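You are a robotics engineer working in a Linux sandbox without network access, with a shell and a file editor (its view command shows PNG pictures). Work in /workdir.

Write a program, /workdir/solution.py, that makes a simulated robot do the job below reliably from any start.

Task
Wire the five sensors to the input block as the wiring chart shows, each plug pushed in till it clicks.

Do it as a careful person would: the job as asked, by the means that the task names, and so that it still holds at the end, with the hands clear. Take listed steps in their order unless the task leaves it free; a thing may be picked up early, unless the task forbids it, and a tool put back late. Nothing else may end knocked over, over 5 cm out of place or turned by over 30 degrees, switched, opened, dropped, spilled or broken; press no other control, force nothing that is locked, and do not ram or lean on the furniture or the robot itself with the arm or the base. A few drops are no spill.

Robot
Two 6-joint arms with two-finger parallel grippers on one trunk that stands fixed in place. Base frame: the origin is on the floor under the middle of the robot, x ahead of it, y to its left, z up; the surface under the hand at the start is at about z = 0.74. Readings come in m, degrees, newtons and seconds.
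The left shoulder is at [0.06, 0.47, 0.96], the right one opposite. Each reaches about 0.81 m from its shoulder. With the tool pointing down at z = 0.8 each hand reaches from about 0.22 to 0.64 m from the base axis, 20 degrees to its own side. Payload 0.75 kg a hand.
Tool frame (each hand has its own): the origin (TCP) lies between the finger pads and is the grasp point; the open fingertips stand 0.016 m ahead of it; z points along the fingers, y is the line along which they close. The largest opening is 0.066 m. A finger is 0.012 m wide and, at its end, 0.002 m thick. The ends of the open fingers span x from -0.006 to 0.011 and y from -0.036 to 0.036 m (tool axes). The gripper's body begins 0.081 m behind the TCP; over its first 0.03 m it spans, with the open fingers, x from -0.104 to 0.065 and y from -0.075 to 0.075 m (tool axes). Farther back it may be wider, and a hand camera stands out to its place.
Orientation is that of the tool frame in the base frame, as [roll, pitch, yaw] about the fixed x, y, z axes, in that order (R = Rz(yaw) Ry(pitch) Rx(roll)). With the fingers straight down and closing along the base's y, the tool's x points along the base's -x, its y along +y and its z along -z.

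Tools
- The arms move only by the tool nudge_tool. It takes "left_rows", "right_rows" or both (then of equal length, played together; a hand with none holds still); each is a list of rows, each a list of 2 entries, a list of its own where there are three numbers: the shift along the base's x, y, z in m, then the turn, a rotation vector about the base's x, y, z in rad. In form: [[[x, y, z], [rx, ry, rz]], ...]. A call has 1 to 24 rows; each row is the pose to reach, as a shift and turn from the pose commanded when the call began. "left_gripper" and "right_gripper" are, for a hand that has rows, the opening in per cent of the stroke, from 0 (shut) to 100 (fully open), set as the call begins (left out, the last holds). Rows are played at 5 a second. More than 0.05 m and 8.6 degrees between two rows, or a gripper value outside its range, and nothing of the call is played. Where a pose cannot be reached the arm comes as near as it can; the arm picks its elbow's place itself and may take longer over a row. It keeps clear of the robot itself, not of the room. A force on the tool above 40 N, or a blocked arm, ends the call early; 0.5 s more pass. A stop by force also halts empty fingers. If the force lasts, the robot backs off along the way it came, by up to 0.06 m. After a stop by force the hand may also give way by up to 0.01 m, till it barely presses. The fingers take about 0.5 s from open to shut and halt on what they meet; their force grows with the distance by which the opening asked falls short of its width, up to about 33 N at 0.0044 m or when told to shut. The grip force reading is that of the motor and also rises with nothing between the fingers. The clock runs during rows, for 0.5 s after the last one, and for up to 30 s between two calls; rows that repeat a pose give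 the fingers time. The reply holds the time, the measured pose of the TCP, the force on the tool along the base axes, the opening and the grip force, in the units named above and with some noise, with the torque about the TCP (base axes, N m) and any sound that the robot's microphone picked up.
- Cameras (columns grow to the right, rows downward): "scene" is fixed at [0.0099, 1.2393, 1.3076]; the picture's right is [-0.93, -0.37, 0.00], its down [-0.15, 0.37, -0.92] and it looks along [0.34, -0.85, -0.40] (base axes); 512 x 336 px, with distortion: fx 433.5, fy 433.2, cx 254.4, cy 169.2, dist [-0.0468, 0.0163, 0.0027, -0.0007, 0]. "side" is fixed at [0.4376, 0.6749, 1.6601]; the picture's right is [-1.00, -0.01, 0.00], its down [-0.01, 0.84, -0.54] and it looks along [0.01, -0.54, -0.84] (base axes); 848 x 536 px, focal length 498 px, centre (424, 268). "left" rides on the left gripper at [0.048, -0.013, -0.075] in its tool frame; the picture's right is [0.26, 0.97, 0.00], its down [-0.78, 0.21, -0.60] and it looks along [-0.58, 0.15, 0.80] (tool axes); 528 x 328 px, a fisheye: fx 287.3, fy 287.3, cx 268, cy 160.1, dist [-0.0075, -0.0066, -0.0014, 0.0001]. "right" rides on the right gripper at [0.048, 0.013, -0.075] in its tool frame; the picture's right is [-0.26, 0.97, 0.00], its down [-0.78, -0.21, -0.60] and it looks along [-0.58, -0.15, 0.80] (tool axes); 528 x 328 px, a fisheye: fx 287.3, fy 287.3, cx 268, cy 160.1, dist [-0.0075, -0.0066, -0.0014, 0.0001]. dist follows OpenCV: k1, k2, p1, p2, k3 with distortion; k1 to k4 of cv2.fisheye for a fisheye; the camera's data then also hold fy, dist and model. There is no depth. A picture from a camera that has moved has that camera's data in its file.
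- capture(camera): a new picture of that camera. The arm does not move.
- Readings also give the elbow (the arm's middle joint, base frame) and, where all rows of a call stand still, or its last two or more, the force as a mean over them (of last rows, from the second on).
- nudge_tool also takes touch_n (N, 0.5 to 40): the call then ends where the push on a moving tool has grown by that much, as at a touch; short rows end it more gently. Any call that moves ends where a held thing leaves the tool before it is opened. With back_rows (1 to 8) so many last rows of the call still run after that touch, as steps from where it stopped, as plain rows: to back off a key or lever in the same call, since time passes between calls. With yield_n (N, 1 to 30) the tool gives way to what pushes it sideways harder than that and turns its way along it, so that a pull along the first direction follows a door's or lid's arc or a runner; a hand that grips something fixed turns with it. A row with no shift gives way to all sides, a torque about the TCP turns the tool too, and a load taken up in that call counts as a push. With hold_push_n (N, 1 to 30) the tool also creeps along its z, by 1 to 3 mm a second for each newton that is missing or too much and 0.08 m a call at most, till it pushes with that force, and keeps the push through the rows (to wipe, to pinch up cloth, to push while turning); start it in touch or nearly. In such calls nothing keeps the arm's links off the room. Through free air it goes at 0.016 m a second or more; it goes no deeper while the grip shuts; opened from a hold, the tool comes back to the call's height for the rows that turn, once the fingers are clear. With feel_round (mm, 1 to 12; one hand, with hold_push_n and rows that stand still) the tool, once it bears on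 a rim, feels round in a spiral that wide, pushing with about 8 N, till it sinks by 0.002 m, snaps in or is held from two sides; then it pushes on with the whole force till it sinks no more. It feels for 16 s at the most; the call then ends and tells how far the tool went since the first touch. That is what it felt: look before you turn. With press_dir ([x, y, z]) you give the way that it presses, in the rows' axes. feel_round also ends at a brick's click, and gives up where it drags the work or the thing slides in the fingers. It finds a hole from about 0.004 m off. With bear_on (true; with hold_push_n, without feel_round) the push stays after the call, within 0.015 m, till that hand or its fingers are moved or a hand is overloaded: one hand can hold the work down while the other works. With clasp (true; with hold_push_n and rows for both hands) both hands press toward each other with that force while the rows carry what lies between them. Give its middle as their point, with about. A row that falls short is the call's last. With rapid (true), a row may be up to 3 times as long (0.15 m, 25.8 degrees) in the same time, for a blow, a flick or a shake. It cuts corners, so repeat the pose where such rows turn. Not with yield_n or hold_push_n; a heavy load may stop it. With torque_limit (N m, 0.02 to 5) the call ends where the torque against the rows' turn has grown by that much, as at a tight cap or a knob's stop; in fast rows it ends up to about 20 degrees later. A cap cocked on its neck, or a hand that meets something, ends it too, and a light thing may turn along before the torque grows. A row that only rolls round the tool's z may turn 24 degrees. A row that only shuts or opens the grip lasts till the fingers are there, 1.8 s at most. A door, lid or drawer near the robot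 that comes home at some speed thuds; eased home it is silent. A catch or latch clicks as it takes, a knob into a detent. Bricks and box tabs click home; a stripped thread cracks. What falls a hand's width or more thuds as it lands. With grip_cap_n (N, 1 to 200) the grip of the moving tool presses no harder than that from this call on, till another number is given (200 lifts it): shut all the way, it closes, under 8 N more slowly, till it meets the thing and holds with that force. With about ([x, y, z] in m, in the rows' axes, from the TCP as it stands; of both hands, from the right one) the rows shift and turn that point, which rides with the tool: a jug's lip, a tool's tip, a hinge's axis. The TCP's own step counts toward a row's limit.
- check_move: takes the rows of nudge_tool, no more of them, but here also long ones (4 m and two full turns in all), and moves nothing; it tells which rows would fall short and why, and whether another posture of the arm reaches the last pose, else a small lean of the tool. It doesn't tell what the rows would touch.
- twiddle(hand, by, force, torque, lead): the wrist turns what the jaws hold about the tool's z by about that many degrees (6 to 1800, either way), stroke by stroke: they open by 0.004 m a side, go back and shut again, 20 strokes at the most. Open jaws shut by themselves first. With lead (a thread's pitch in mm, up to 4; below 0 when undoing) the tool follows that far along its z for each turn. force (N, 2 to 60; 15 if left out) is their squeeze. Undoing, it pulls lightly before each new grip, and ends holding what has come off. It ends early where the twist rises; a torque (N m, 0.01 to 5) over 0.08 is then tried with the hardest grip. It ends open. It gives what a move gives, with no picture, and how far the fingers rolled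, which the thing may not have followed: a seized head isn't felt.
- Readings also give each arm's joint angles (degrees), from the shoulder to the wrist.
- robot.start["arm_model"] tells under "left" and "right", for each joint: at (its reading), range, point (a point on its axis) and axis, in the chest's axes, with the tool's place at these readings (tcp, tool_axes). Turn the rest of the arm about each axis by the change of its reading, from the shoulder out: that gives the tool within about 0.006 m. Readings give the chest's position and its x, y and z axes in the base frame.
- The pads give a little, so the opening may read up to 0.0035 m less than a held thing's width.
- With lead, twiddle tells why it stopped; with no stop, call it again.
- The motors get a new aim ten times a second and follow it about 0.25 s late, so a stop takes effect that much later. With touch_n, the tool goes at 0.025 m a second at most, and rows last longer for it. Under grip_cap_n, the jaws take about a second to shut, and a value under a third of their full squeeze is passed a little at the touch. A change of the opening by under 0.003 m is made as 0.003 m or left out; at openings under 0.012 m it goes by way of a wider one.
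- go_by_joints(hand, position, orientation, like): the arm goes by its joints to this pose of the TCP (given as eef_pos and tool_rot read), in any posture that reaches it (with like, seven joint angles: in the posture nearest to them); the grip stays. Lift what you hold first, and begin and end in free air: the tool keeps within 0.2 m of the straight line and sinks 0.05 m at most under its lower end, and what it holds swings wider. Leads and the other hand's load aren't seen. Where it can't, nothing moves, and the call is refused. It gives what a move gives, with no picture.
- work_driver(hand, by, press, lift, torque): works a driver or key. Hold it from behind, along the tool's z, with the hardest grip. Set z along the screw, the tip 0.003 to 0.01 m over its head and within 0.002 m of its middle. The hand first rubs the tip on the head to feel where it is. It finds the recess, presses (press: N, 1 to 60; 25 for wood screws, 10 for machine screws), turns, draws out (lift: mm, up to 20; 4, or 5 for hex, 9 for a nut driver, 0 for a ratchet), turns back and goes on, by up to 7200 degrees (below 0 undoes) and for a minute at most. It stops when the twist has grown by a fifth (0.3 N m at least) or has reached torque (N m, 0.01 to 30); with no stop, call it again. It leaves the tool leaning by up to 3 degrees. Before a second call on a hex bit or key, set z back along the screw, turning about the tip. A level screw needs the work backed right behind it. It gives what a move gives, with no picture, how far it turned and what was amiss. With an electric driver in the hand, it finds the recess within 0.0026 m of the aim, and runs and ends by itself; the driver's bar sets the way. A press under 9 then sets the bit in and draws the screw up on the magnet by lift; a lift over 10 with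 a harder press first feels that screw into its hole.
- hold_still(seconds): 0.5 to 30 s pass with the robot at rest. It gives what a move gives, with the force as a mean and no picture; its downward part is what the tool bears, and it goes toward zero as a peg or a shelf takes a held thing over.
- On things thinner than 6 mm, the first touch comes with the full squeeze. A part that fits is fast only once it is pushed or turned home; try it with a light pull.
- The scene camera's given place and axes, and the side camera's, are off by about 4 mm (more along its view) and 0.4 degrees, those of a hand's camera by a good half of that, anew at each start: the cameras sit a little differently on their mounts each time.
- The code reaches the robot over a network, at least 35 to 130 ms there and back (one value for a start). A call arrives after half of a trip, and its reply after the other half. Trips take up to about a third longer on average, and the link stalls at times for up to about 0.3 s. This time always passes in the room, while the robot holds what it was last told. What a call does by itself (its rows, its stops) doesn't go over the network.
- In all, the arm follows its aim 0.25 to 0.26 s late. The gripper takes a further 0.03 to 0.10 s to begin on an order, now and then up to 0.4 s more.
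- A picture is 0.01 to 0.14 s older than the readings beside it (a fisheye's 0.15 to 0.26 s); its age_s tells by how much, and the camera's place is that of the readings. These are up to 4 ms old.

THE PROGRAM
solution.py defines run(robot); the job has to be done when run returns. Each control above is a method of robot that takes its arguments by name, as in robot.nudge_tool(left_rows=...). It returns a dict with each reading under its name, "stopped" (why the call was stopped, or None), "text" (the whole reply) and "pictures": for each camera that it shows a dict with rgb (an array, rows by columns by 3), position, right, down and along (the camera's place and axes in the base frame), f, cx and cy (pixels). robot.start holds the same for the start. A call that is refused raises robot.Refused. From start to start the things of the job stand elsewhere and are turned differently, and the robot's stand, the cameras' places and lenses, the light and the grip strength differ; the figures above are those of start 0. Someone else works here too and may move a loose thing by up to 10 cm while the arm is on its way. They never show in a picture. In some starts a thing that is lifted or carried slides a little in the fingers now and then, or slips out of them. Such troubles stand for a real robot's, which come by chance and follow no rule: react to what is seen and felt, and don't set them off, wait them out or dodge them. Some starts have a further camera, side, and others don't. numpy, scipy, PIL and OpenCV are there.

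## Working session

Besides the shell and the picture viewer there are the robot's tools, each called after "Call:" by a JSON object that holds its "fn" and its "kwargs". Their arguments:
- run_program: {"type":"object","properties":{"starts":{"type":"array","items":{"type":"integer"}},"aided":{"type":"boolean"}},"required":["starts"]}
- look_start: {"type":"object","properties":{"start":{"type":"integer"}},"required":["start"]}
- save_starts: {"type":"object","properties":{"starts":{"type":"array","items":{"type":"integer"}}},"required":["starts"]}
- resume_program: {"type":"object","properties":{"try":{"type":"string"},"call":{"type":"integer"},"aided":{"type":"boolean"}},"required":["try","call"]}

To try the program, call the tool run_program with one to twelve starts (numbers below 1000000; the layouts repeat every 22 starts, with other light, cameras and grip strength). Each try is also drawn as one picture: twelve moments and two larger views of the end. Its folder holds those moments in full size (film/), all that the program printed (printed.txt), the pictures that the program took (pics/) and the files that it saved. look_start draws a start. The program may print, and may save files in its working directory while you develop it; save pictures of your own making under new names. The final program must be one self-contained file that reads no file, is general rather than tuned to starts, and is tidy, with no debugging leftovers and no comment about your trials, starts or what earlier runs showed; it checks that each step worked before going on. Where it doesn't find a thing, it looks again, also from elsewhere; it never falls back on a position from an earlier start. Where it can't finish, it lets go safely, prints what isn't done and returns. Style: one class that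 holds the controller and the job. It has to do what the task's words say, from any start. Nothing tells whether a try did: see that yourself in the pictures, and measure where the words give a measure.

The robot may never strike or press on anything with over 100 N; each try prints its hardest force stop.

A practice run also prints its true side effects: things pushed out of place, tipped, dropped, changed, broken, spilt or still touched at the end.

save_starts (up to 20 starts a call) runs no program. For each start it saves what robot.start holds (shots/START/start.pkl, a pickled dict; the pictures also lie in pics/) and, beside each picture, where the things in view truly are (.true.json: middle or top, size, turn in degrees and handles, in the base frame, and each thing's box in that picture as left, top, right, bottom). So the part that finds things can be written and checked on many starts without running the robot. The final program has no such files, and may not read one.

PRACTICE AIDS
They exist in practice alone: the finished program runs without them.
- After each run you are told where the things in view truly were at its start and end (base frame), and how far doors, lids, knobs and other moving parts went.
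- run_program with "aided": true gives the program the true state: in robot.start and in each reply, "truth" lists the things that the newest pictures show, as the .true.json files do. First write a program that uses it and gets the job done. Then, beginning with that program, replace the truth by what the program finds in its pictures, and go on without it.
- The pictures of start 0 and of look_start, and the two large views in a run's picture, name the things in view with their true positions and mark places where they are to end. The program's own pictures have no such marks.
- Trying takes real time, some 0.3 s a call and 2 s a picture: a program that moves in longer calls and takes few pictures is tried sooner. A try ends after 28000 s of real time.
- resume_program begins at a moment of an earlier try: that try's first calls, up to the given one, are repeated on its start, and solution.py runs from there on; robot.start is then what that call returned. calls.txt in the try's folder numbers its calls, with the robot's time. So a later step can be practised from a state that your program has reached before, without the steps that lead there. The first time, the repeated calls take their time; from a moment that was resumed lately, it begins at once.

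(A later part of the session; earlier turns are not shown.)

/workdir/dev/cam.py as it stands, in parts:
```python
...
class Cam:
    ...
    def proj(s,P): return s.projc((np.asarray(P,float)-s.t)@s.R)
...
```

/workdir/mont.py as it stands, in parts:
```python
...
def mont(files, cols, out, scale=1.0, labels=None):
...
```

View /workdir/v/a.png

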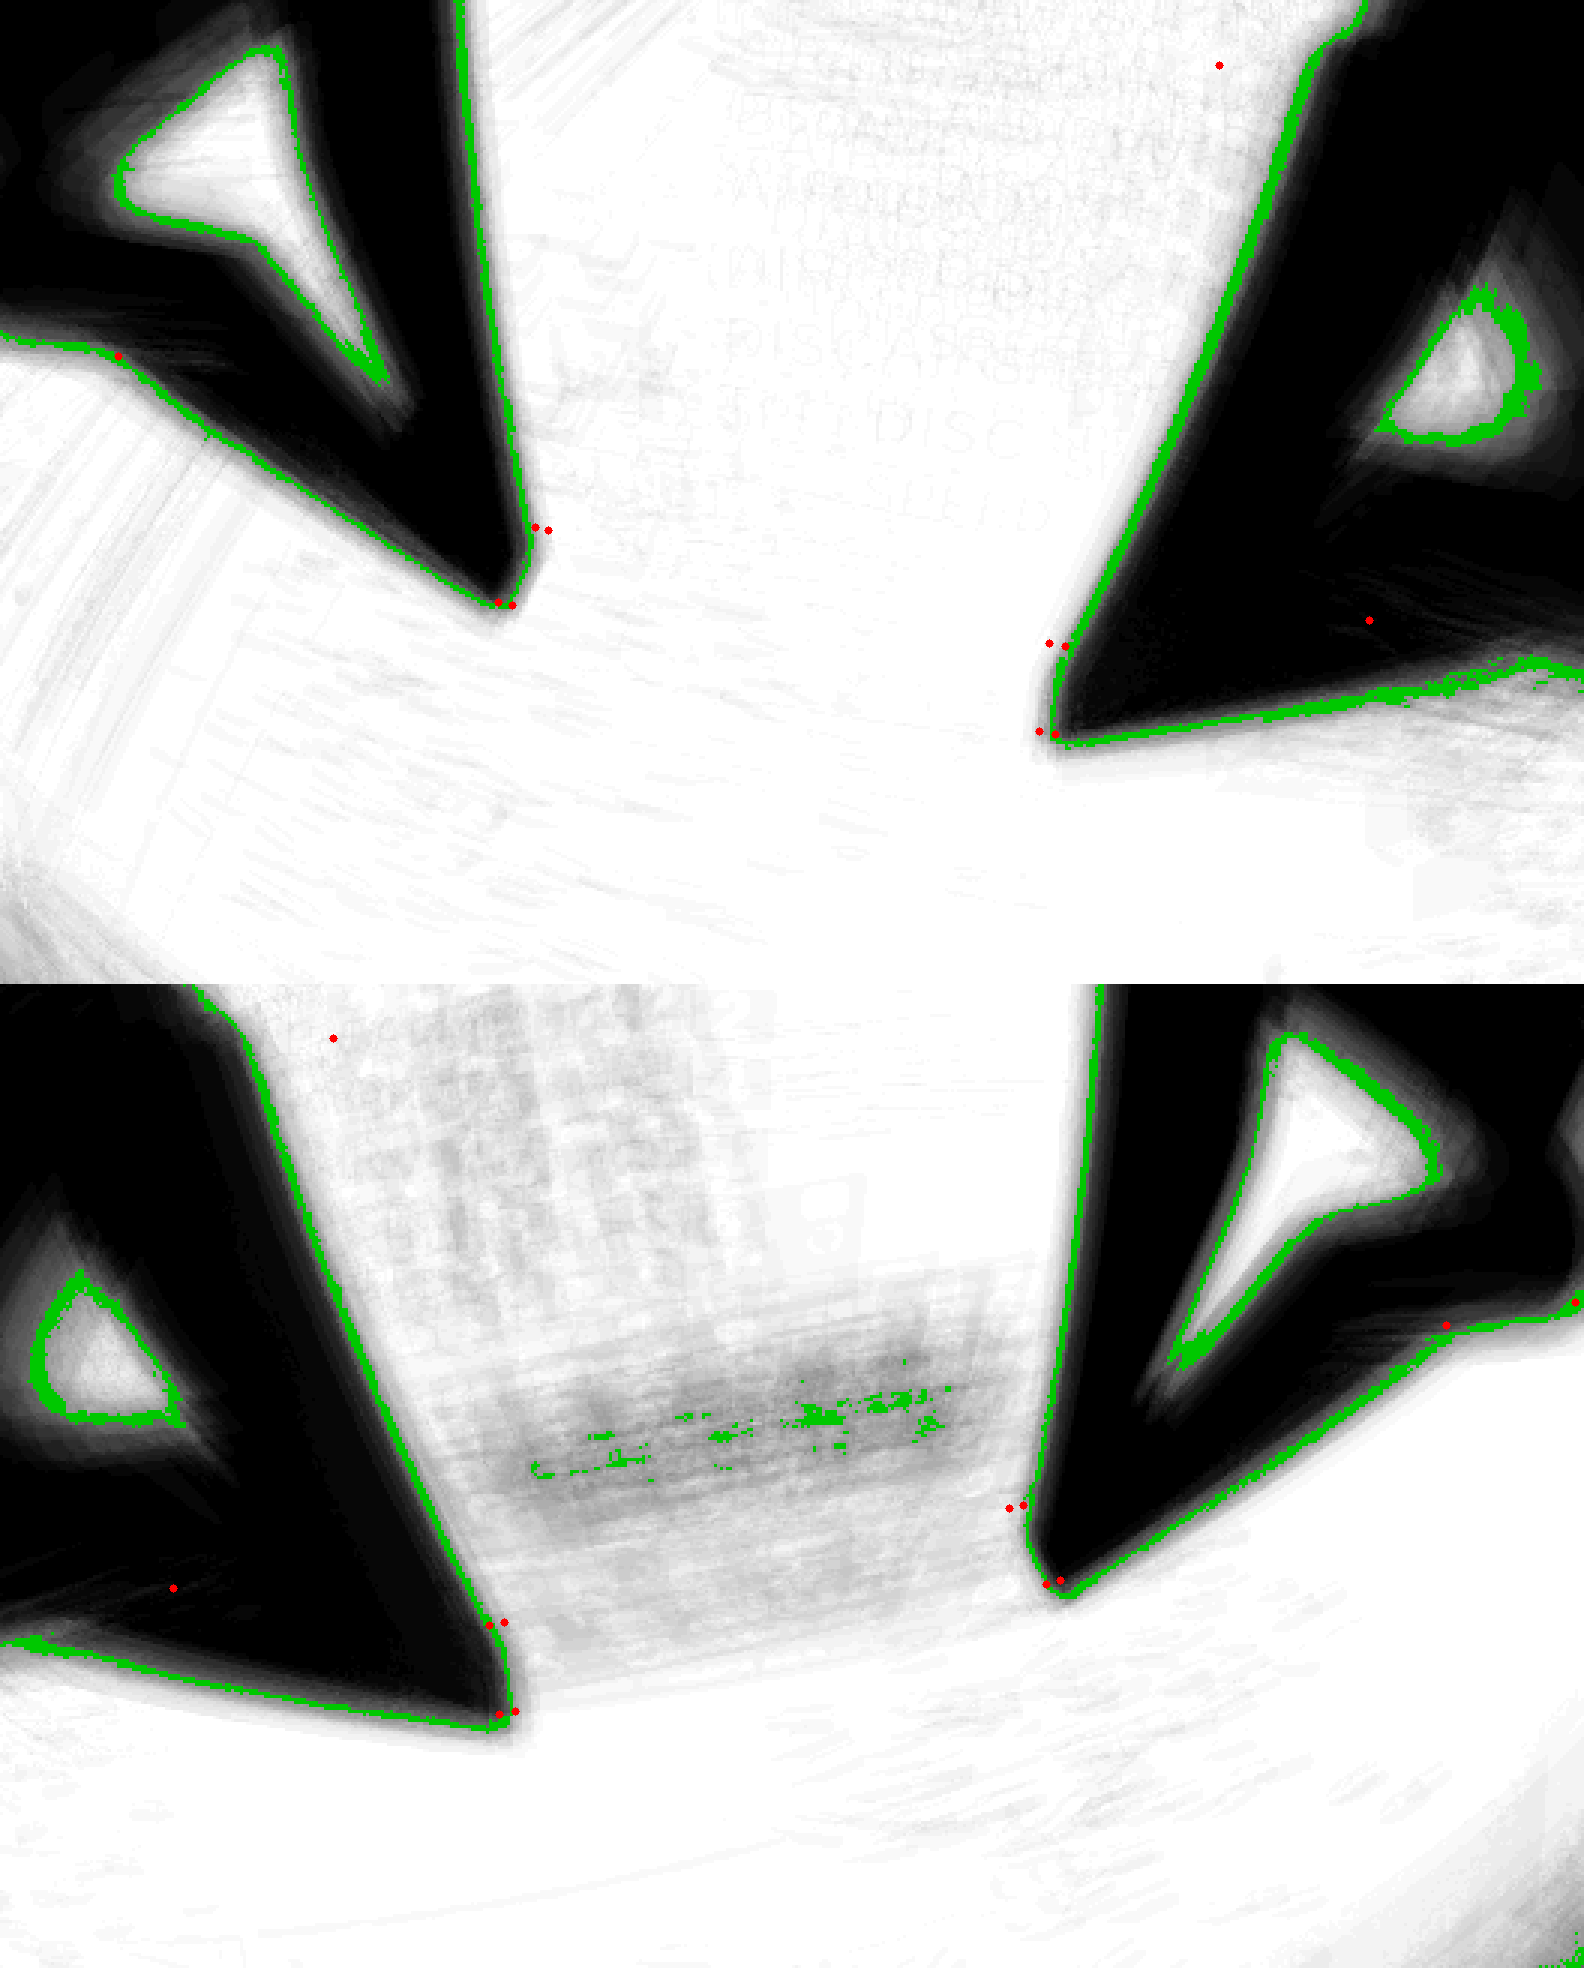

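```bash
cd /workdir; cat > dev/t6.py <<'E'
import sys; sys.path.insert(0,'dev'); sys.path.insert(0,'.')
import pickle, numpy as np, cv2
from cam import Cam
from scipy.spatial.transform import Rotation as Rot
from scipy.ndimage import map_coordinates, distance_transform_edt as edt
from scipy.optimize import least_squares
np.set_printoptions(precision=4,suppress=True,linewidth=200)
items=[]
for h,s in (('left',-1),('right',1)):
    for i in range(40):
        d=pickle.load(open(f'shots/{i}/start.pkl','rb')); c=Cam(d['pictures'][h])
        R=Rot.from_euler('xyz',d[h+'_tool_rot'],degrees=True).as_matrix()
        c.R=R.T@c.R; c.t=np.array([0.0476,0.0127*s,-0.0752])
        g=cv2.GaussianBlur(c.rgb.max(-1),(0,0),0.7); m=g<0.45*np.median(g[:70,200:330])
        sd=cv2.GaussianBlur((edt(~m)-edt(m)).astype(np.float32),(0,0),1); items.append((c,s,sd))
def pts(sh,s):
    out=[]
    for k,side in enumerate((s,-s)):
        a,b,c,d=sh[4*k:4*k+4]
        V=np.array([[a-c*0.03,-0.014],[a,0.016],[b,0.016],[b+d*0.02,-0.004]]); y=side*sh[8]
        for i,n in ((0,10),(1,6),(2,10)):
            t=np.linspace(.15,.85,n)[:,None]; p=V[i]*(1-t)+V[i+1]*t; out.append(np.c_[p[:,0],np.full(n,y),p[:,1]])
    return np.vstack(out)
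def res(sh,dl,it):
    c,s,sd=it; u=c.proj(pts(sh,s)-dl); return map_coordinates(sd,[u[:,1],u[:,0]],order=1,mode='nearest')
sh=np.array([-.005,.0065,.28,.33,-.005,.0065,.28,.33,.0345]); D=np.zeros((80,3))
for k in range(6):
    for i,it in enumerate(items): D[i]=least_squares(lambda d:np.r_[res(sh,d,it),d/0.003],D[i],loss='cauchy' if k else 'soft_l1',x_scale=1e-3,diff_step=None).x
    e=np.array([np.median(abs(res(sh,D[i],it))) for i,it in enumerate(items)]); ok=e<np.percentile(e,70)
    D-=D[e<1].mean(0)
    sh=least_squares(lambda s:np.concatenate([res(s,D[i],items[i]) for i in np.where(ok)[0]]),sh,loss='cauchy',x_scale=[1e-3,1e-3,.1,.1]*2+[1e-3]).x
    print(sh,np.median(e),D.std(0))
for i in (0,2,3): print(i,D[i]*1e3,D[40+i]*1e3,e[i],e[40+i])
E
python3 dev/t6.py
```

```text
[-0.0029  0.0088  0.1406  0.3506 -0.0038  0.0087  0.1618  0.303   0.0335] 1.3181074 [0.0019 0.0016 0.0027]
[-0.0031  0.0088  0.0627  0.35   -0.0019  0.0087  0.2043  0.3073  0.0334] 0.5236381 [0.0019 0.0015 0.0028]
[-0.002   0.0088  0.082   0.3558 -0.0015  0.0087  0.2038  0.3083  0.0333] 0.4155777 [0.0018 0.0015 0.0026]
[-0.0018  0.0088  0.0842  0.3585 -0.0016  0.0087  0.199   0.3097  0.0333] 0.31341824 [0.0018 0.0015 0.0026]
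[-0.0017  0.0088  0.0844  0.358  -0.0016  0.0087  0.2019  0.3091  0.0333] 0.29398108 [0.0018 0.0015 0.0026]
[-0.0016  0.0088  0.0848  0.359  -0.0016  0.0087  0.2009  0.3083  0.0333] 0.2783301 [0.0018 0.0015 0.0026]
0 [-1.0309 -0.8363 -1.5428] [-3.1912  0.7268  0.6786] 0.4437406 0.4143077
2 [ 3.4374  0.5823 -3.3262] [ 1.8904 -0.0496  0.7685] 0.30631065 0.2168576
3 [-0.6941  1.3081  0.5606] [-0.9724 -0.7985 -1.5728] 0.22260073 0.45703256
```

```bash
cd /workdir; ls; ls dev runs; cat dev/rig.py dev/cam.py dev/kin.py
```

```text
dev
mont.py
pics
runs
shots
show.py
solution.py
start0
v
dev:
__pycache__
ba.pkl
ba2.pkl
cam.py
face.py
kin.py
rig.py
t1.py
t2.py
t2b.py
t3.py
t4.py
t5.py
t6.py

runs:
003_start0
004_start0
004_start2
004_start3
005_start0
006_start0
007_start0
import numpy as np, time, pickle, os
from scipy.spatial.transform import Rotation as Rot
A=np.array
DOWN=Rot.from_euler('xyz',[180,0,180],degrees=True)
def ori(yaw=0,tilt=0,roll=0):
    "yaw of forward dir, tilt>0: fingers point forward, roll about forward axis (deg)"
    return Rot.from_euler('z',yaw,degrees=True)*Rot.from_euler('x',roll,degrees=True)*Rot.from_euler('y',-tilt,degrees=True)*DOWN
class Rig:
    def __init__(s,robot):
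        s.robot=robot; s.r=robot.start; s.log=[]; s.moves=[]
        s.cmd={h:[A(s.r[h+'_eef_pos']),Rot.from_euler('xyz',s.r[h+'_tool_rot'],degrees=True)] for h in ('left','right')}
        s.model=robot.start.get('arm_model')
    def go(s,t,step=0.04,hold=1,verbose=False,**kw):
        n=1
        for h,(p,R) in t.items():
            n=max(n,int(np.ceil(np.linalg.norm(A(p)-s.cmd[h][0])/step)),int(np.ceil((R*s.cmd[h][1].inv()).magnitude()/0.14)))
        if n+hold>24:
            mid={h:((A(p)+s.cmd[h][0])/2,Rot.from_rotvec((R*s.cmd[h][1].inv()).as_rotvec()/2)*s.cmd[h][1]) for h,(p,R) in t.items()}
            s.go(mid,step,0,verbose,**kw); return s.go(t,step,hold,verbose,**kw)
        a={}
        for h,(p,R) in t.items():
            d=A(p)-s.cmd[h][0]; w=(R*s.cmd[h][1].inv()).as_rotvec()
            rows=[[list(d*k/n),list(w*k/n)] for k in range(1,n+1)]
            a[h+'_rows']=rows+[rows[-1]]*hold
            s.cmd[h]=[A(p),R]
        s.r=r=s.robot.nudge_tool(**a,**kw)
        s.moves.append(dict(cmd={h:(c[0].copy(),c[1].as_matrix()) for h,c in s.cmd.items()},r={k:v for k,v in r.items() if k not in('pictures',)}))
        if verbose or r['stopped']: print('GO',kw,r['stopped']); print(r['text'])
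        return r
    def cap(s,c,tag=''):
        r=s.robot.capture(camera=c); p=r['pictures'][c]
        s.log.append(dict(cam=c,tag=tag,pic=p,truth=r.get('truth'),r={k:v for k,v in s.r.items() if k not in('pictures','text','truth')}))
        return p
    def save(s):
        pickle.dump(dict(log=s.log,moves=s.moves,model=s.model,truth=s.robot.start.get('truth')),open('log.pkl','wb'))
def brief(r,h='right'):
    extra=[l for l in r['text'].split('\n') if not l.startswith(('left','right','chest'))]
    print(r[h+'_eef_pos'],r[h+'_tool_rot'],r[h+'_ft_force'],r[h+'_finger_gap'],r['stopped'],extra,{k:r[k] for k in r if not k.startswith(('left','right','chest','stopped','text','time','truth','pictures'))})
def rel(g,h,d,w=(0,0,0),n=1,hold=1,**kw):
    rows=[[list(A(d)*k/n),list(A(w)*k/n)] for k in range(1,n+1)]
    g.r=g.robot.nudge_tool(**{h+'_rows':rows+[rows[-1]]*hold},**kw); brief(g.r,h); return g.r
def near(e,p):
    t=[t for t in e['truth'] if t['name']=='sensor plug']
    t=min(t,key=lambda t:np.linalg.norm(A(t['centre'])-p)); print('   plug',t['centre'],t['yaw'],t['tilt'],t['foot_top_z'])
import numpy as np, cv2
class Cam:
    def __init__(s,p):
        s.rgb=p.get('rgb'); s.f=p['f']; s.cx=p['cx']; s.cy=p['cy']; s.k=np.array(p.get('dist',[0,0,0,0,0]),float); s.model=p.get('model','pin')
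        R=np.array([p['right'],p['down'],p['along']],float).T
        u,_,vt=np.linalg.svd(R); s.R=u@vt; s.t=np.array(p['position'],float)
    def projc(s,q):
        q=np.asarray(q,float)
        if s.model=='fisheye':
            r=np.hypot(q[...,0],q[...,1])+1e-12; th=np.arctan2(r,q[...,2]); t2=th*th
            d=th*(1+t2*(s.k[0]+t2*(s.k[1]+t2*(s.k[2]+t2*s.k[3]))))
            return np.stack([s.cx+s.f*d*q[...,0]/r,s.cy+s.f*d*q[...,1]/r],-1)
        x=q[...,0]/q[...,2];y=q[...,1]/q[...,2]; r2=x*x+y*y; k=s.k
        g=1+r2*(k[0]+r2*(k[1]+r2*k[4]))
        return np.stack([s.cx+s.f*(x*g+2*k[2]*x*y+k[3]*(r2+2*x*x)),s.cy+s.f*(y*g+k[2]*(r2+2*y*y)+2*k[3]*x*y)],-1)
    def proj(s,P): return s.projc((np.asarray(P,float)-s.t)@s.R)
    def rayc(s,uv):
        uv=np.asarray(uv,float); x=(uv[...,0]-s.cx)/s.f; y=(uv[...,1]-s.cy)/s.f
        d=np.hypot(x,y)+1e-12; th=d.copy()
        for _ in range(6):
            t2=th*th; th=d/(1+t2*(s.k[0]+t2*(s.k[1]+t2*(s.k[2]+t2*s.k[3]))))
        return np.stack([np.sin(th)*x/d,np.sin(th)*y/d,np.cos(th)],-1)
    def ray(s,uv): return s.rayc(uv)@s.R.T
    def warp(s,P):
        uv=s.proj(P).astype(np.float32); return cv2.remap(s.rgb,uv[...,0],uv[...,1],cv2.INTER_CUBIC)
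import numpy as np
from scipy.spatial.transform import Rotation as Rot
IDX=[0,1,3,4,5,6]
def rod(w):
    th=np.linalg.norm(w); K=np.array([[0,-w[2],w[1]],[w[2],0,-w[0]],[-w[1],w[0],0]])
    if th<1e-9: return np.eye(3)+K
    return np.eye(3)+np.sin(th)/th*K+(1-np.cos(th))/th**2*K@K
class Kin:
    def __init__(s,m,chest=(0,0,0.96)):
        s.q0=np.radians(m['at'])[IDX]; s.P=np.array(m['point'])[IDX]+chest; s.W=np.array(m['axis'])[IDX]; s.W/=np.linalg.norm(s.W,axis=1)[:,None]
        s.p0=np.array(m['tcp'])+chest; u,_,vt=np.linalg.svd(np.array(m['tool_axes']).T); s.R0=u@vt
    def fk(s,q):
        R=np.eye(3);t=np.zeros(3);Ws=[];Ps=[]
        for w,p,a in zip(s.W,s.P,q-s.q0):
            Ws.append(R@w);Ps.append(R@p+t)
            Q=rod(w*a); t=t+R@(p-Q@p); R=R@Q
        p=R@s.p0+t; Ws=np.array(Ws);Ps=np.array(Ps)
        J=np.vstack([np.cross(Ws,p-Ps).T,Ws.T])
        return p,R@s.R0,J,Ps
    def ik(s,p,R,q):
        q=q.copy()
        for _ in range(30):
            p1,R1,J,_=s.fk(q); e=np.r_[p-p1,Rot.from_matrix(R@R1.T).as_rotvec()]
            if np.abs(e).max()<1e-7: break
            q+=np.linalg.solve(J.T@J+1e-8*np.eye(6),J.T@e)
        return q
```

```bash
cd /workdir; cat dev/face.py dev/t2.py dev/t6.py; cat mont.py show.py
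```

```text
import numpy as np, cv2
TABLE=0.74; SOCKZ=0.7885
COL={'yellow':(190,145,30),'red':(165,35,25),'blue':(25,80,170),'green':(25,130,60),'white':(185,180,165)}
DEV={'block':dict(n=6,pitch=0.042),'rail':dict(n=5,pitch=0.052)}
def slots(k): d=DEV[k]; return (np.arange(d['n'])-(d['n']-1)/2)*d['pitch']
def face_pts(pose,u,v,w=0):
    x,y,a=pose[:3]; u,v,w=np.broadcast_arrays(u,v,w)
    return np.stack([x+u*np.sin(a)+w*np.cos(a),y-u*np.cos(a)+w*np.sin(a),SOCKZ+v],-1)
def paint(kind,u,v):
    im=np.zeros(u.shape+(3,),np.float32); im[:]=(185,160,120)
    if kind=='block':
        im[(abs(u)<0.127)&(v>-0.048)&(v<0.05)]=35
    for i,c in enumerate(slots(kind)):
        r=np.hypot(u-c,v)
        if kind=='block':
            im[(abs(u-c)<0.01025)&(abs(v-0.0225)<0.00825)]=150
        else:
            im[(abs(u-c)<0.020)&(v>-0.027)&(v<0.045)]=list(COL.values())[i]
            im[(abs(u-c)<0.0177)&(abs(v-0.0225)<0.0065)]=150
            im[r<0.0033]=40
        im[(r>0.0075)&(r<0.0097)]=170
    return im
def coarse(cam,mask,kind,yr):
    res=0.002; best=(-1,)
    u,v=np.meshgrid(np.arange(-.14,.1401,res/2),np.arange(.036,-.0561,-res/2))
    T=cv2.resize(paint(kind,u,v),None,fx=.5,fy=.5,interpolation=cv2.INTER_AREA); T=cv2.GaussianBlur(T,(0,0),0.8)
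    U,V=np.meshgrid(np.arange(-.36,.36,res),np.arange(.08,-.1,-res))
    for x in np.arange(0.44,0.70,0.02):
        for a in np.radians(np.arange(-16,17,4)):
            P=face_pts((x,yr,a),U,V); im=cam.warp(P).astype(np.float32)
            s=cv2.matchTemplate(im,T,cv2.TM_CCOEFF_NORMED)
            _,m,_,(j,i)=cv2.minMaxLoc(s)
            if m>best[0]:
                c=face_pts((x,yr,a),U[0,j]+.14,V[i,0]-.036); best=(m,c,a)
    return best
def peak(s):
    _,m,_,(j,i)=cv2.minMaxLoc(s)
    if not(0<i<s.shape[0]-1 and 0<j<s.shape[1]-1): return -1,j,i
    f=lambda a,b,c:0.5*(a-c)/min(a-2*b+c,-1e-9)
    return m,j+f(*s[i,j-1:j+2]),i+f(*s[i-1:i+2,j])
def feats(cam,mask,kind,pose,rad,off=(0,0)):
    out=[];res=0.0005
    for i,c in enumerate(slots(kind)):
        white=kind=='rail' and i==4
        chan=(lambda im:im.mean(-1)) if kind=='block' or white else (lambda im:im.max(-1)-im.min(-1))
        for name,v0,hw,hh in ([('hole',0,0.007,0.007)] if white else [('ring',0,0.013,0.013),('label',0.0225,0.0145,0.010) if kind=='block' else ('label',0.0225,0.0195,0.010)]):
            n,m,k=int(hw/res),int(hh/res),int(rad/res)
            U,V=np.meshgrid(np.arange(-n-k,n+k+1)*res+c+off[0],np.arange(m+k,-m-k-1,-1)*res+v0+off[1])
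            uv=cam.proj(face_pts(pose,U,V)).astype(np.float32)
            im=chan(cv2.remap(cam.rgb,uv[...,0],uv[...,1],cv2.INTER_CUBIC).astype(np.float32))
            ok=cv2.remap(mask,uv[...,0],uv[...,1],cv2.INTER_NEAREST)
            su=np.linalg.norm(uv[m+k,n+k+1]-uv[m+k,n+k]); sv=np.linalg.norm(uv[m+k+1,n+k]-uv[m+k,n+k])
            if min(su,sv)<0.2: continue
            u,v=np.meshgrid(np.arange(-n*3-1,n*3+2)*res/3+c,np.arange(m*3+1,-m*3-2,-1)*res/3+v0)
            T=cv2.resize(chan(paint(kind,u,v)),(2*n+1,2*m+1),interpolation=cv2.INTER_AREA); T=cv2.GaussianBlur(T,(0,0),0.7/su,sigmaY=0.7/sv)
            sc,j,ii=peak(cv2.matchTemplate(im,T,cv2.TM_CCOEFF_NORMED))
            if sc<0.55 or ok[int(ii):int(ii)+2*m+1,int(j):int(j)+2*n+1].mean()<0.95: continue
            du,dv=(j-k)*res+off[0],-(ii-k)*res+off[1]
            out.append((kind,i,name,cam.proj(face_pts(pose,c+du,v0+dv)),sc,du,dv))
    return out
def chroma(im,ref):
    l=np.log((im+12)/(ref+12)).astype(np.float32); return np.dstack([l[...,0]-l[...,1],l[...,2]-l[...,1]])
def coarse2(cam,mask,kind,yr):
    res=0.003; best=(-1,)
    u,v=np.meshgrid(np.arange(-.141,.1411,res/3),np.arange(.036,-.0541,-res/3))
    T=cv2.resize(paint(kind,u,v),None,fx=1/3,fy=1/3,interpolation=cv2.INTER_AREA); T=cv2.GaussianBlur(T,(0,0),0.6)
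    rgb=cam.rgb.astype(np.float32); ref=np.median(rgb[mask>0],0)
    if kind=='rail': F=chroma(rgb,ref); T=chroma(T,np.array([185,160,120.]))
    else: F=rgb.mean(-1); T=T.mean(-1)
    F[mask==0]=0 if kind=='rail' else 0.5*ref.mean()
    U,V=np.meshgrid(np.arange(-.4,.4,res),np.arange(.08,-.1,-res))
    for x in np.arange(0.44,0.70,0.02):
        for a in np.radians(np.arange(-16,17,4)):
            uv=cam.proj(face_pts((x,yr,a),U,V)).astype(np.float32); im=cv2.remap(F,uv[...,0],uv[...,1],cv2.INTER_LINEAR)
            s=cv2.matchTemplate(im,T,cv2.TM_CCOEFF_NORMED)
            _,m,_,(j,i)=cv2.minMaxLoc(s)
            if m>best[0]:
                c=face_pts((x,yr,a),U[0,j]+.141,V[i,0]-.036); best=(m,c,a)
    return best
import sys; sys.path.insert(0,'dev')
import pickle, time, copy
from face import *; from cam import Cam; from kin import *
from scipy.optimize import least_squares
np.set_printoptions(precision=2,suppress=True,linewidth=200)
def grav(K,q):
    p,R,J,Ps=K.fk(q); W=J[3:].T
    cs=[((Ps[1]+Ps[2])/2,0.8,1),((Ps[2]+Ps[3])/2,0.45,2),(Ps[4],0.3,3),((Ps[5]*2+p)/3,0.7,5)]
    return np.array([sum(W[j]@np.cross(c-Ps[j],[0,0,-9.81*m]) for c,m,l in cs if l>=j) for j in range(6)])
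def corrected(e,th):
    K=e['K']; c=copy.copy(e['c'])
    dq=th[:6]+th[6:12]*e['g']+th[18:24]*e['s']
    p1,R1,_,_=K.fk(e['q']+dq); Q=R1@e['R'].T
    c.t=p1+Q@(c.t-e['p'])+R1@th[12:15]; c.R=Q@c.R@rod(th[15:18]); return c
OUT={}
for st in (0,2,3):
    D=pickle.load(open(f'runs/004_start{st}/log.pkl','rb'))
    for h,kind,yr in (('left','rail',0.33),('right','block',-0.12)):
        L=[e for e in D['log'] if e['cam']==h]; K=Kin(D['model'][h])
        mx=np.percentile([e['pic']['rgb'].max(-1) for e in L],80,axis=0); mask=(mx>90).astype(np.uint8)
        qp=K.q0
        for e in L:
            e['K']=K; e['c']=Cam(e['pic']); e['q']=np.radians(e['r'][h+'_joint angles'])[IDX]; e['p'],e['R'],_,_=K.fk(e['q']); e['g']=grav(K,e['q']); e['s']=np.tanh((e['q']-qp)/0.03); qp=e['q']
        m,c,a=coarse2(L[1]['c'],mask,kind,yr); pose=np.array([c[0],c[1],a]); th=np.zeros(24)
        x=np.r_[pose,th,DEV[kind]['pitch'],0.0225,0.0015]
        for it,(n,rad,sb) in enumerate([(2,0.015,1e-5),(6,0.015,1e-5),(12,0.012,1e-5),(25,0.01,1e-5),(25,0.006,1e-5),(25,0.005,1e-5)]):
            for e in L: e['f']=[]
            for e in L[:n]: e['f']=feats(corrected(e,x[3:27]),mask,kind,x[:3],rad,(0,c[2]-SOCKZ) if it==0 else (0,0))
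            sig=np.r_[[0.04]*6,[0.004]*3,[0.02]*3,[0.002]*3,[0.004]*3,[sb]*6]
            def res(x,raw=False):
                r=[]
                for e in L:
                    if not e['f']: continue
                    cc=corrected(e,x[3:27]); lab=np.array([f[2]=='label' for f in e['f']])
                    P=face_pts(x[:3],(np.array([f[1] for f in e['f']])-(DEV[kind]['n']-1)/2)*x[27],lab*x[28],-x[29]*np.array([f[2]=='ring' for f in e['f']]))
                    r.append((cc.proj(P)-[f[3] for f in e['f']]).ravel())
                if raw: return r
                return np.r_[np.concatenate(r),x[3:27]/sig,(x[27:]-[DEV[kind]['pitch'],0.0225,0.0015])/(0.0001 if it<3 else 0.003)]
            x=least_squares(res,x,loss='soft_l1',x_scale=0.01).x
            if it>=5:
                r=res(x,True); print(st,h,'n',sum(map(len,r))//2,'med',np.median(np.abs(np.concatenate(r))).round(2),'rms per pic',np.array([np.sqrt(np.mean(a**2)) for a in r]).round(1))
        print('  pose',x[:2]*1e3,np.degrees(x[2]).round(1),'off',np.degrees(x[3:9]),'comp',np.degrees(x[9:15]),'cam',x[15:18]*1e3,np.degrees(x[18:21]),'struct',x[27:]*1e3)
        OUT[st,h]=(x,[corrected(e,x[3:27]) for e in L],mask,[e['f'] for e in L])
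print(L[0]['g'])
pickle.dump(OUT,open('dev/ba.pkl','wb'))
import sys; sys.path.insert(0,'dev'); sys.path.insert(0,'.')
import pickle, numpy as np, cv2
from cam import Cam
from scipy.spatial.transform import Rotation as Rot
from scipy.ndimage import map_coordinates, distance_transform_edt as edt
from scipy.optimize import least_squares
np.set_printoptions(precision=4,suppress=True,linewidth=200)
items=[]
for h,s in (('left',-1),('right',1)):
    for i in range(40):
        d=pickle.load(open(f'shots/{i}/start.pkl','rb')); c=Cam(d['pictures'][h])
        R=Rot.from_euler('xyz',d[h+'_tool_rot'],degrees=True).as_matrix()
        c.R=R.T@c.R; c.t=np.array([0.0476,0.0127*s,-0.0752])
        g=cv2.GaussianBlur(c.rgb.max(-1),(0,0),0.7); m=g<0.45*np.median(g[:70,200:330])
        sd=cv2.GaussianBlur((edt(~m)-edt(m)).astype(np.float32),(0,0),1); items.append((c,s,sd))
def pts(sh,s):
    out=[]
    for k,side in enumerate((s,-s)):
        a,b,c,d=sh[4*k:4*k+4]
        V=np.array([[a-c*0.03,-0.014],[a,0.016],[b,0.016],[b+d*0.02,-0.004]]); y=side*sh[8]
        for i,n in ((0,10),(1,6),(2,10)):
            t=np.linspace(.15,.85,n)[:,None]; p=V[i]*(1-t)+V[i+1]*t; out.append(np.c_[p[:,0],np.full(n,y),p[:,1]])
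    return np.vstack(out)
def res(sh,dl,it):
    c,s,sd=it; u=c.proj(pts(sh,s)-dl); return map_coordinates(sd,[u[:,1],u[:,0]],order=1,mode='nearest')
sh=np.array([-.005,.0065,.28,.33,-.005,.0065,.28,.33,.0345]); D=np.zeros((80,3))
for k in range(6):
    for i,it in enumerate(items): D[i]=least_squares(lambda d:np.r_[res(sh,d,it),d/0.003],D[i],loss='cauchy' if k else 'soft_l1',x_scale=1e-3,diff_step=None).x
    e=np.array([np.median(abs(res(sh,D[i],it))) for i,it in enumerate(items)]); ok=e<np.percentile(e,70)
    D-=D[e<1].mean(0)
    sh=least_squares(lambda s:np.concatenate([res(s,D[i],items[i]) for i in np.where(ok)[0]]),sh,loss='cauchy',x_scale=[1e-3,1e-3,.1,.1]*2+[1e-3]).x
    print(sh,np.median(e),D.std(0))
for i in (0,2,3): print(i,D[i]*1e3,D[40+i]*1e3,e[i],e[40+i])
import sys, cv2, numpy as np
def mont(files, cols, out, scale=1.0, labels=None):
    ims=[]
    for i,f in enumerate(files):
        im=cv2.imread(f) if isinstance(f,str) else f
        if im is None: im=np.zeros((10,10,3),np.uint8)
        if scale!=1: im=cv2.resize(im,None,fx=scale,fy=scale,interpolation=cv2.INTER_AREA if scale<1 else cv2.INTER_CUBIC)
        im=im.copy()
        if labels: cv2.putText(im,str(labels[i]),(4,18),0,0.6,(0,255,255),2)
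        ims.append(im)
    h=max(i.shape[0] for i in ims); w=max(i.shape[1] for i in ims)
    rows=(len(ims)+cols-1)//cols
    M=np.zeros((rows*h,cols*w,3),np.uint8)
    for k,im in enumerate(ims):
        M[k//cols*h:k//cols*h+im.shape[0],k%cols*w:k%cols*w+im.shape[1]]=im
    cv2.imwrite(out,M)
import sys,glob,cv2
from mont import mont
run=sys.argv[1] if sys.argv[1]!='-' else sorted(glob.glob('runs/*'))[-1]
fs=[f for f in sorted(glob.glob(run+'/pics/*.png')) if not f.split('/')[-1].startswith('000')]
sl=eval('slice('+sys.argv[2]+')'); fs=fs[sl]
cols=int(sys.argv[3]) if len(sys.argv)>3 else 3
sc=float(sys.argv[4]) if len(sys.argv)>4 else 1
mont([cv2.imread(f)[::-1,::-1] if ('left' in f or 'right' in f) else cv2.imread(f) for f in fs],cols,'v/a.png',sc,[f.split('/')[-1] for f in fs])
```

View /workdir/start0/pics/000_side.png

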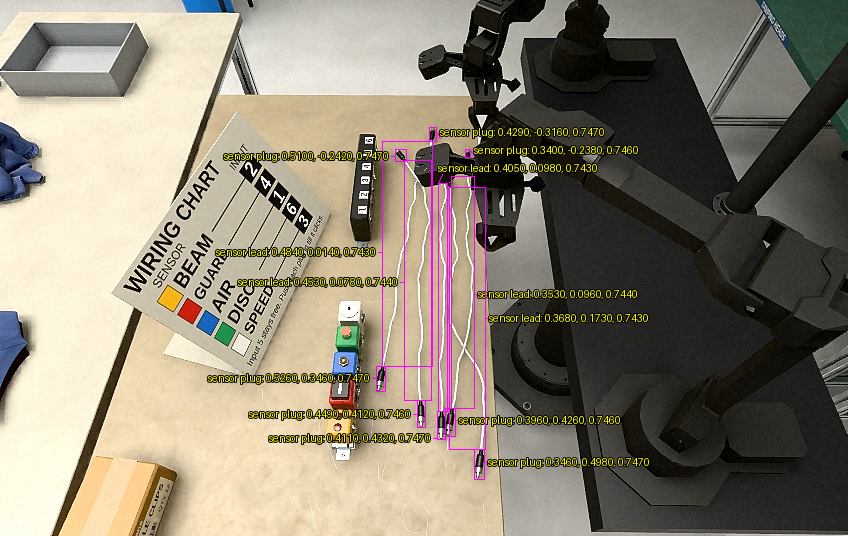

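```bash
cd /workdir; python - <<'E'
import pickle,numpy as np,cv2
from mont import mont
D=pickle.load(open('runs/004_start0/log.pkl','rb'))
for i,e in enumerate(D['log']): print(i,e['cam'],e['tag'],e['r'][e['cam']+'_eef_pos'],e['r'][e['cam']+'_tool_rot'])
ims=[D['log'][i]['pic']['rgb'][::-1,::-1,::-1] for i in (0,1,2,3,4,5,6,7,8,9,10,11)]
mont(ims,3,'v/a.png',1.0,list(range(12)))
E
```

```text
0 left  [0.3302, 0.3275, 1.0002] [179.9, -0.5, 179.9]
1 right  [0.3314, -0.0988, 0.9952] [-179.3, -0.6, -179.8]
2 left  [0.3313, 0.4094, 1.0017] [-179.1, -0.1, 159.9]
3 right  [0.3288, -0.0218, 1.0001] [179.7, 0.5, 160.2]
4 left  [0.3252, 0.2509, 0.9982] [179.8, 0.2, -160.1]
5 right  [0.3295, -0.1805, 1.0013] [179.9, -0.7, -160.3]
6 left  [0.3581, 0.3309, 0.9041] [-179.6, 0.4, -179.8]
7 right  [0.3595, -0.1046, 0.9046] [-179.8, -0.4, -179.9]
8 left  [0.359, 0.4123, 0.9] [-179.3, -0.4, 160.1]
9 right  [0.359, -0.0225, 0.9012] [179.8, 0.3, 160.3]
10 left  [0.3578, 0.2538, 0.9015] [-180.0, 0.2, -160.1]
11 right  [0.3605, -0.182, 0.8978] [-180.0, -1.1, -160.1]
12 left  [0.4188, 0.3306, 0.8686] [-179.5, 10.5, -179.6]
13 right  [0.416, -0.1073, 0.8601] [-180.0, 9.9, -179.9]
14 left  [0.4184, 0.4095, 0.8592] [-179.1, 9.3, 159.8]
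15 right  [0.4153, -0.0258, 0.8596] [-179.8, 10.4, 160.4]
16 left  [0.4154, 0.2492, 0.8609] [-179.9, 10.3, -160.2]
17 right  [0.4196, -0.1845, 0.8537] [179.9, 9.2, -160.2]
18 left  [0.3974, 0.3279, 0.799] [179.9, 24.8, 179.6]
19 right  [0.3966, -0.1054, 0.8032] [179.9, 25.0, -179.6]
20 left  [0.3953, 0.4096, 0.7993] [-179.0, 24.6, 160.1]
21 right  [0.3998, -0.0224, 0.8011] [-179.9, 25.4, 160.4]
22 left  [0.3937, 0.3877, 0.8002] [-178.7, 24.6, 167.1]
23 right  [0.3966, -0.0565, 0.7891] [-178.7, 24.9, 168.6]
24 left  [0.4557, 0.4646, 0.8007] [-175.9, 21.2, 148.2]
25 right  [0.4395, 0.0036, 0.7999] [-177.9, 22.4, 154.5]
26 left  [0.4551, 0.4912, 0.8011] [-175.9, 21.4, 141.0]
27 right  [0.4392, 0.005, 0.8004] [-178.2, 22.2, 154.2]
28 left  [0.4575, 0.3355, 0.8014] [-176.5, 20.9, -179.2]
29 right  [0.4403, -0.1572, 0.7907] [-178.1, 20.8, -166.3]
30 left  [0.4146, 0.3679, 0.8078] [-178.8, 28.8, 171.5]
31 right  [0.3888, -0.1153, 0.8044] [-178.5, 31.4, -176.1]
32 left  [0.4139, 0.3771, 0.8072] [-179.3, 29.4, 167.9]
33 right  [0.3882, -0.0898, 0.8101] [-178.5, 32.1, 177.9]
34 left  [0.4128, 0.222, 0.8092] [-179.7, 30.3, -152.7]
35 right  [0.3891, -0.2398, 0.8085] [-179.0, 31.5, -145.0]
36 left  [0.4709, 0.3679, 0.8919] [174.8, -9.4, -127.5]
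37 right  [0.4478, -0.2807, 0.89] [171.8, -6.6, 147.5]
38 left  [0.4719, 0.3674, 0.882] [173.9, -8.6, -82.8]
39 right  [0.4492, -0.28, 0.8832] [172.8, -6.0, 102.0]
40 left  [0.4741, 0.3672, 0.8129] [175.2, -9.0, -82.8]
41 right  [0.4509, -0.2793, 0.8135] [171.4, -6.2, 102.1]
42 left  [0.4309, 0.3675, 0.8033] [176.7, 11.4, -82.8]
43 right  [0.4118, -0.2778, 0.8119] [175.4, 13.2, 102.8]
44 left  [0.5007, 0.3682, 0.7888] [177.4, 11.1, -82.7]
45 right  [0.4766, -0.28, 0.7892] [175.9, 13.5, 102.8]
46 left  [0.4728, 0.3691, 0.9317] [171.8, -23.3, -81.4]
47 right  [0.4501, -0.2767, 0.9338] [169.2, -20.3, 102.8]
48 left  [0.4734, 0.3676, 0.9401] [172.4, -29.9, -171.4]
49 right  [0.4496, -0.2797, 0.9389] [166.3, -26.6, -166.9]
```

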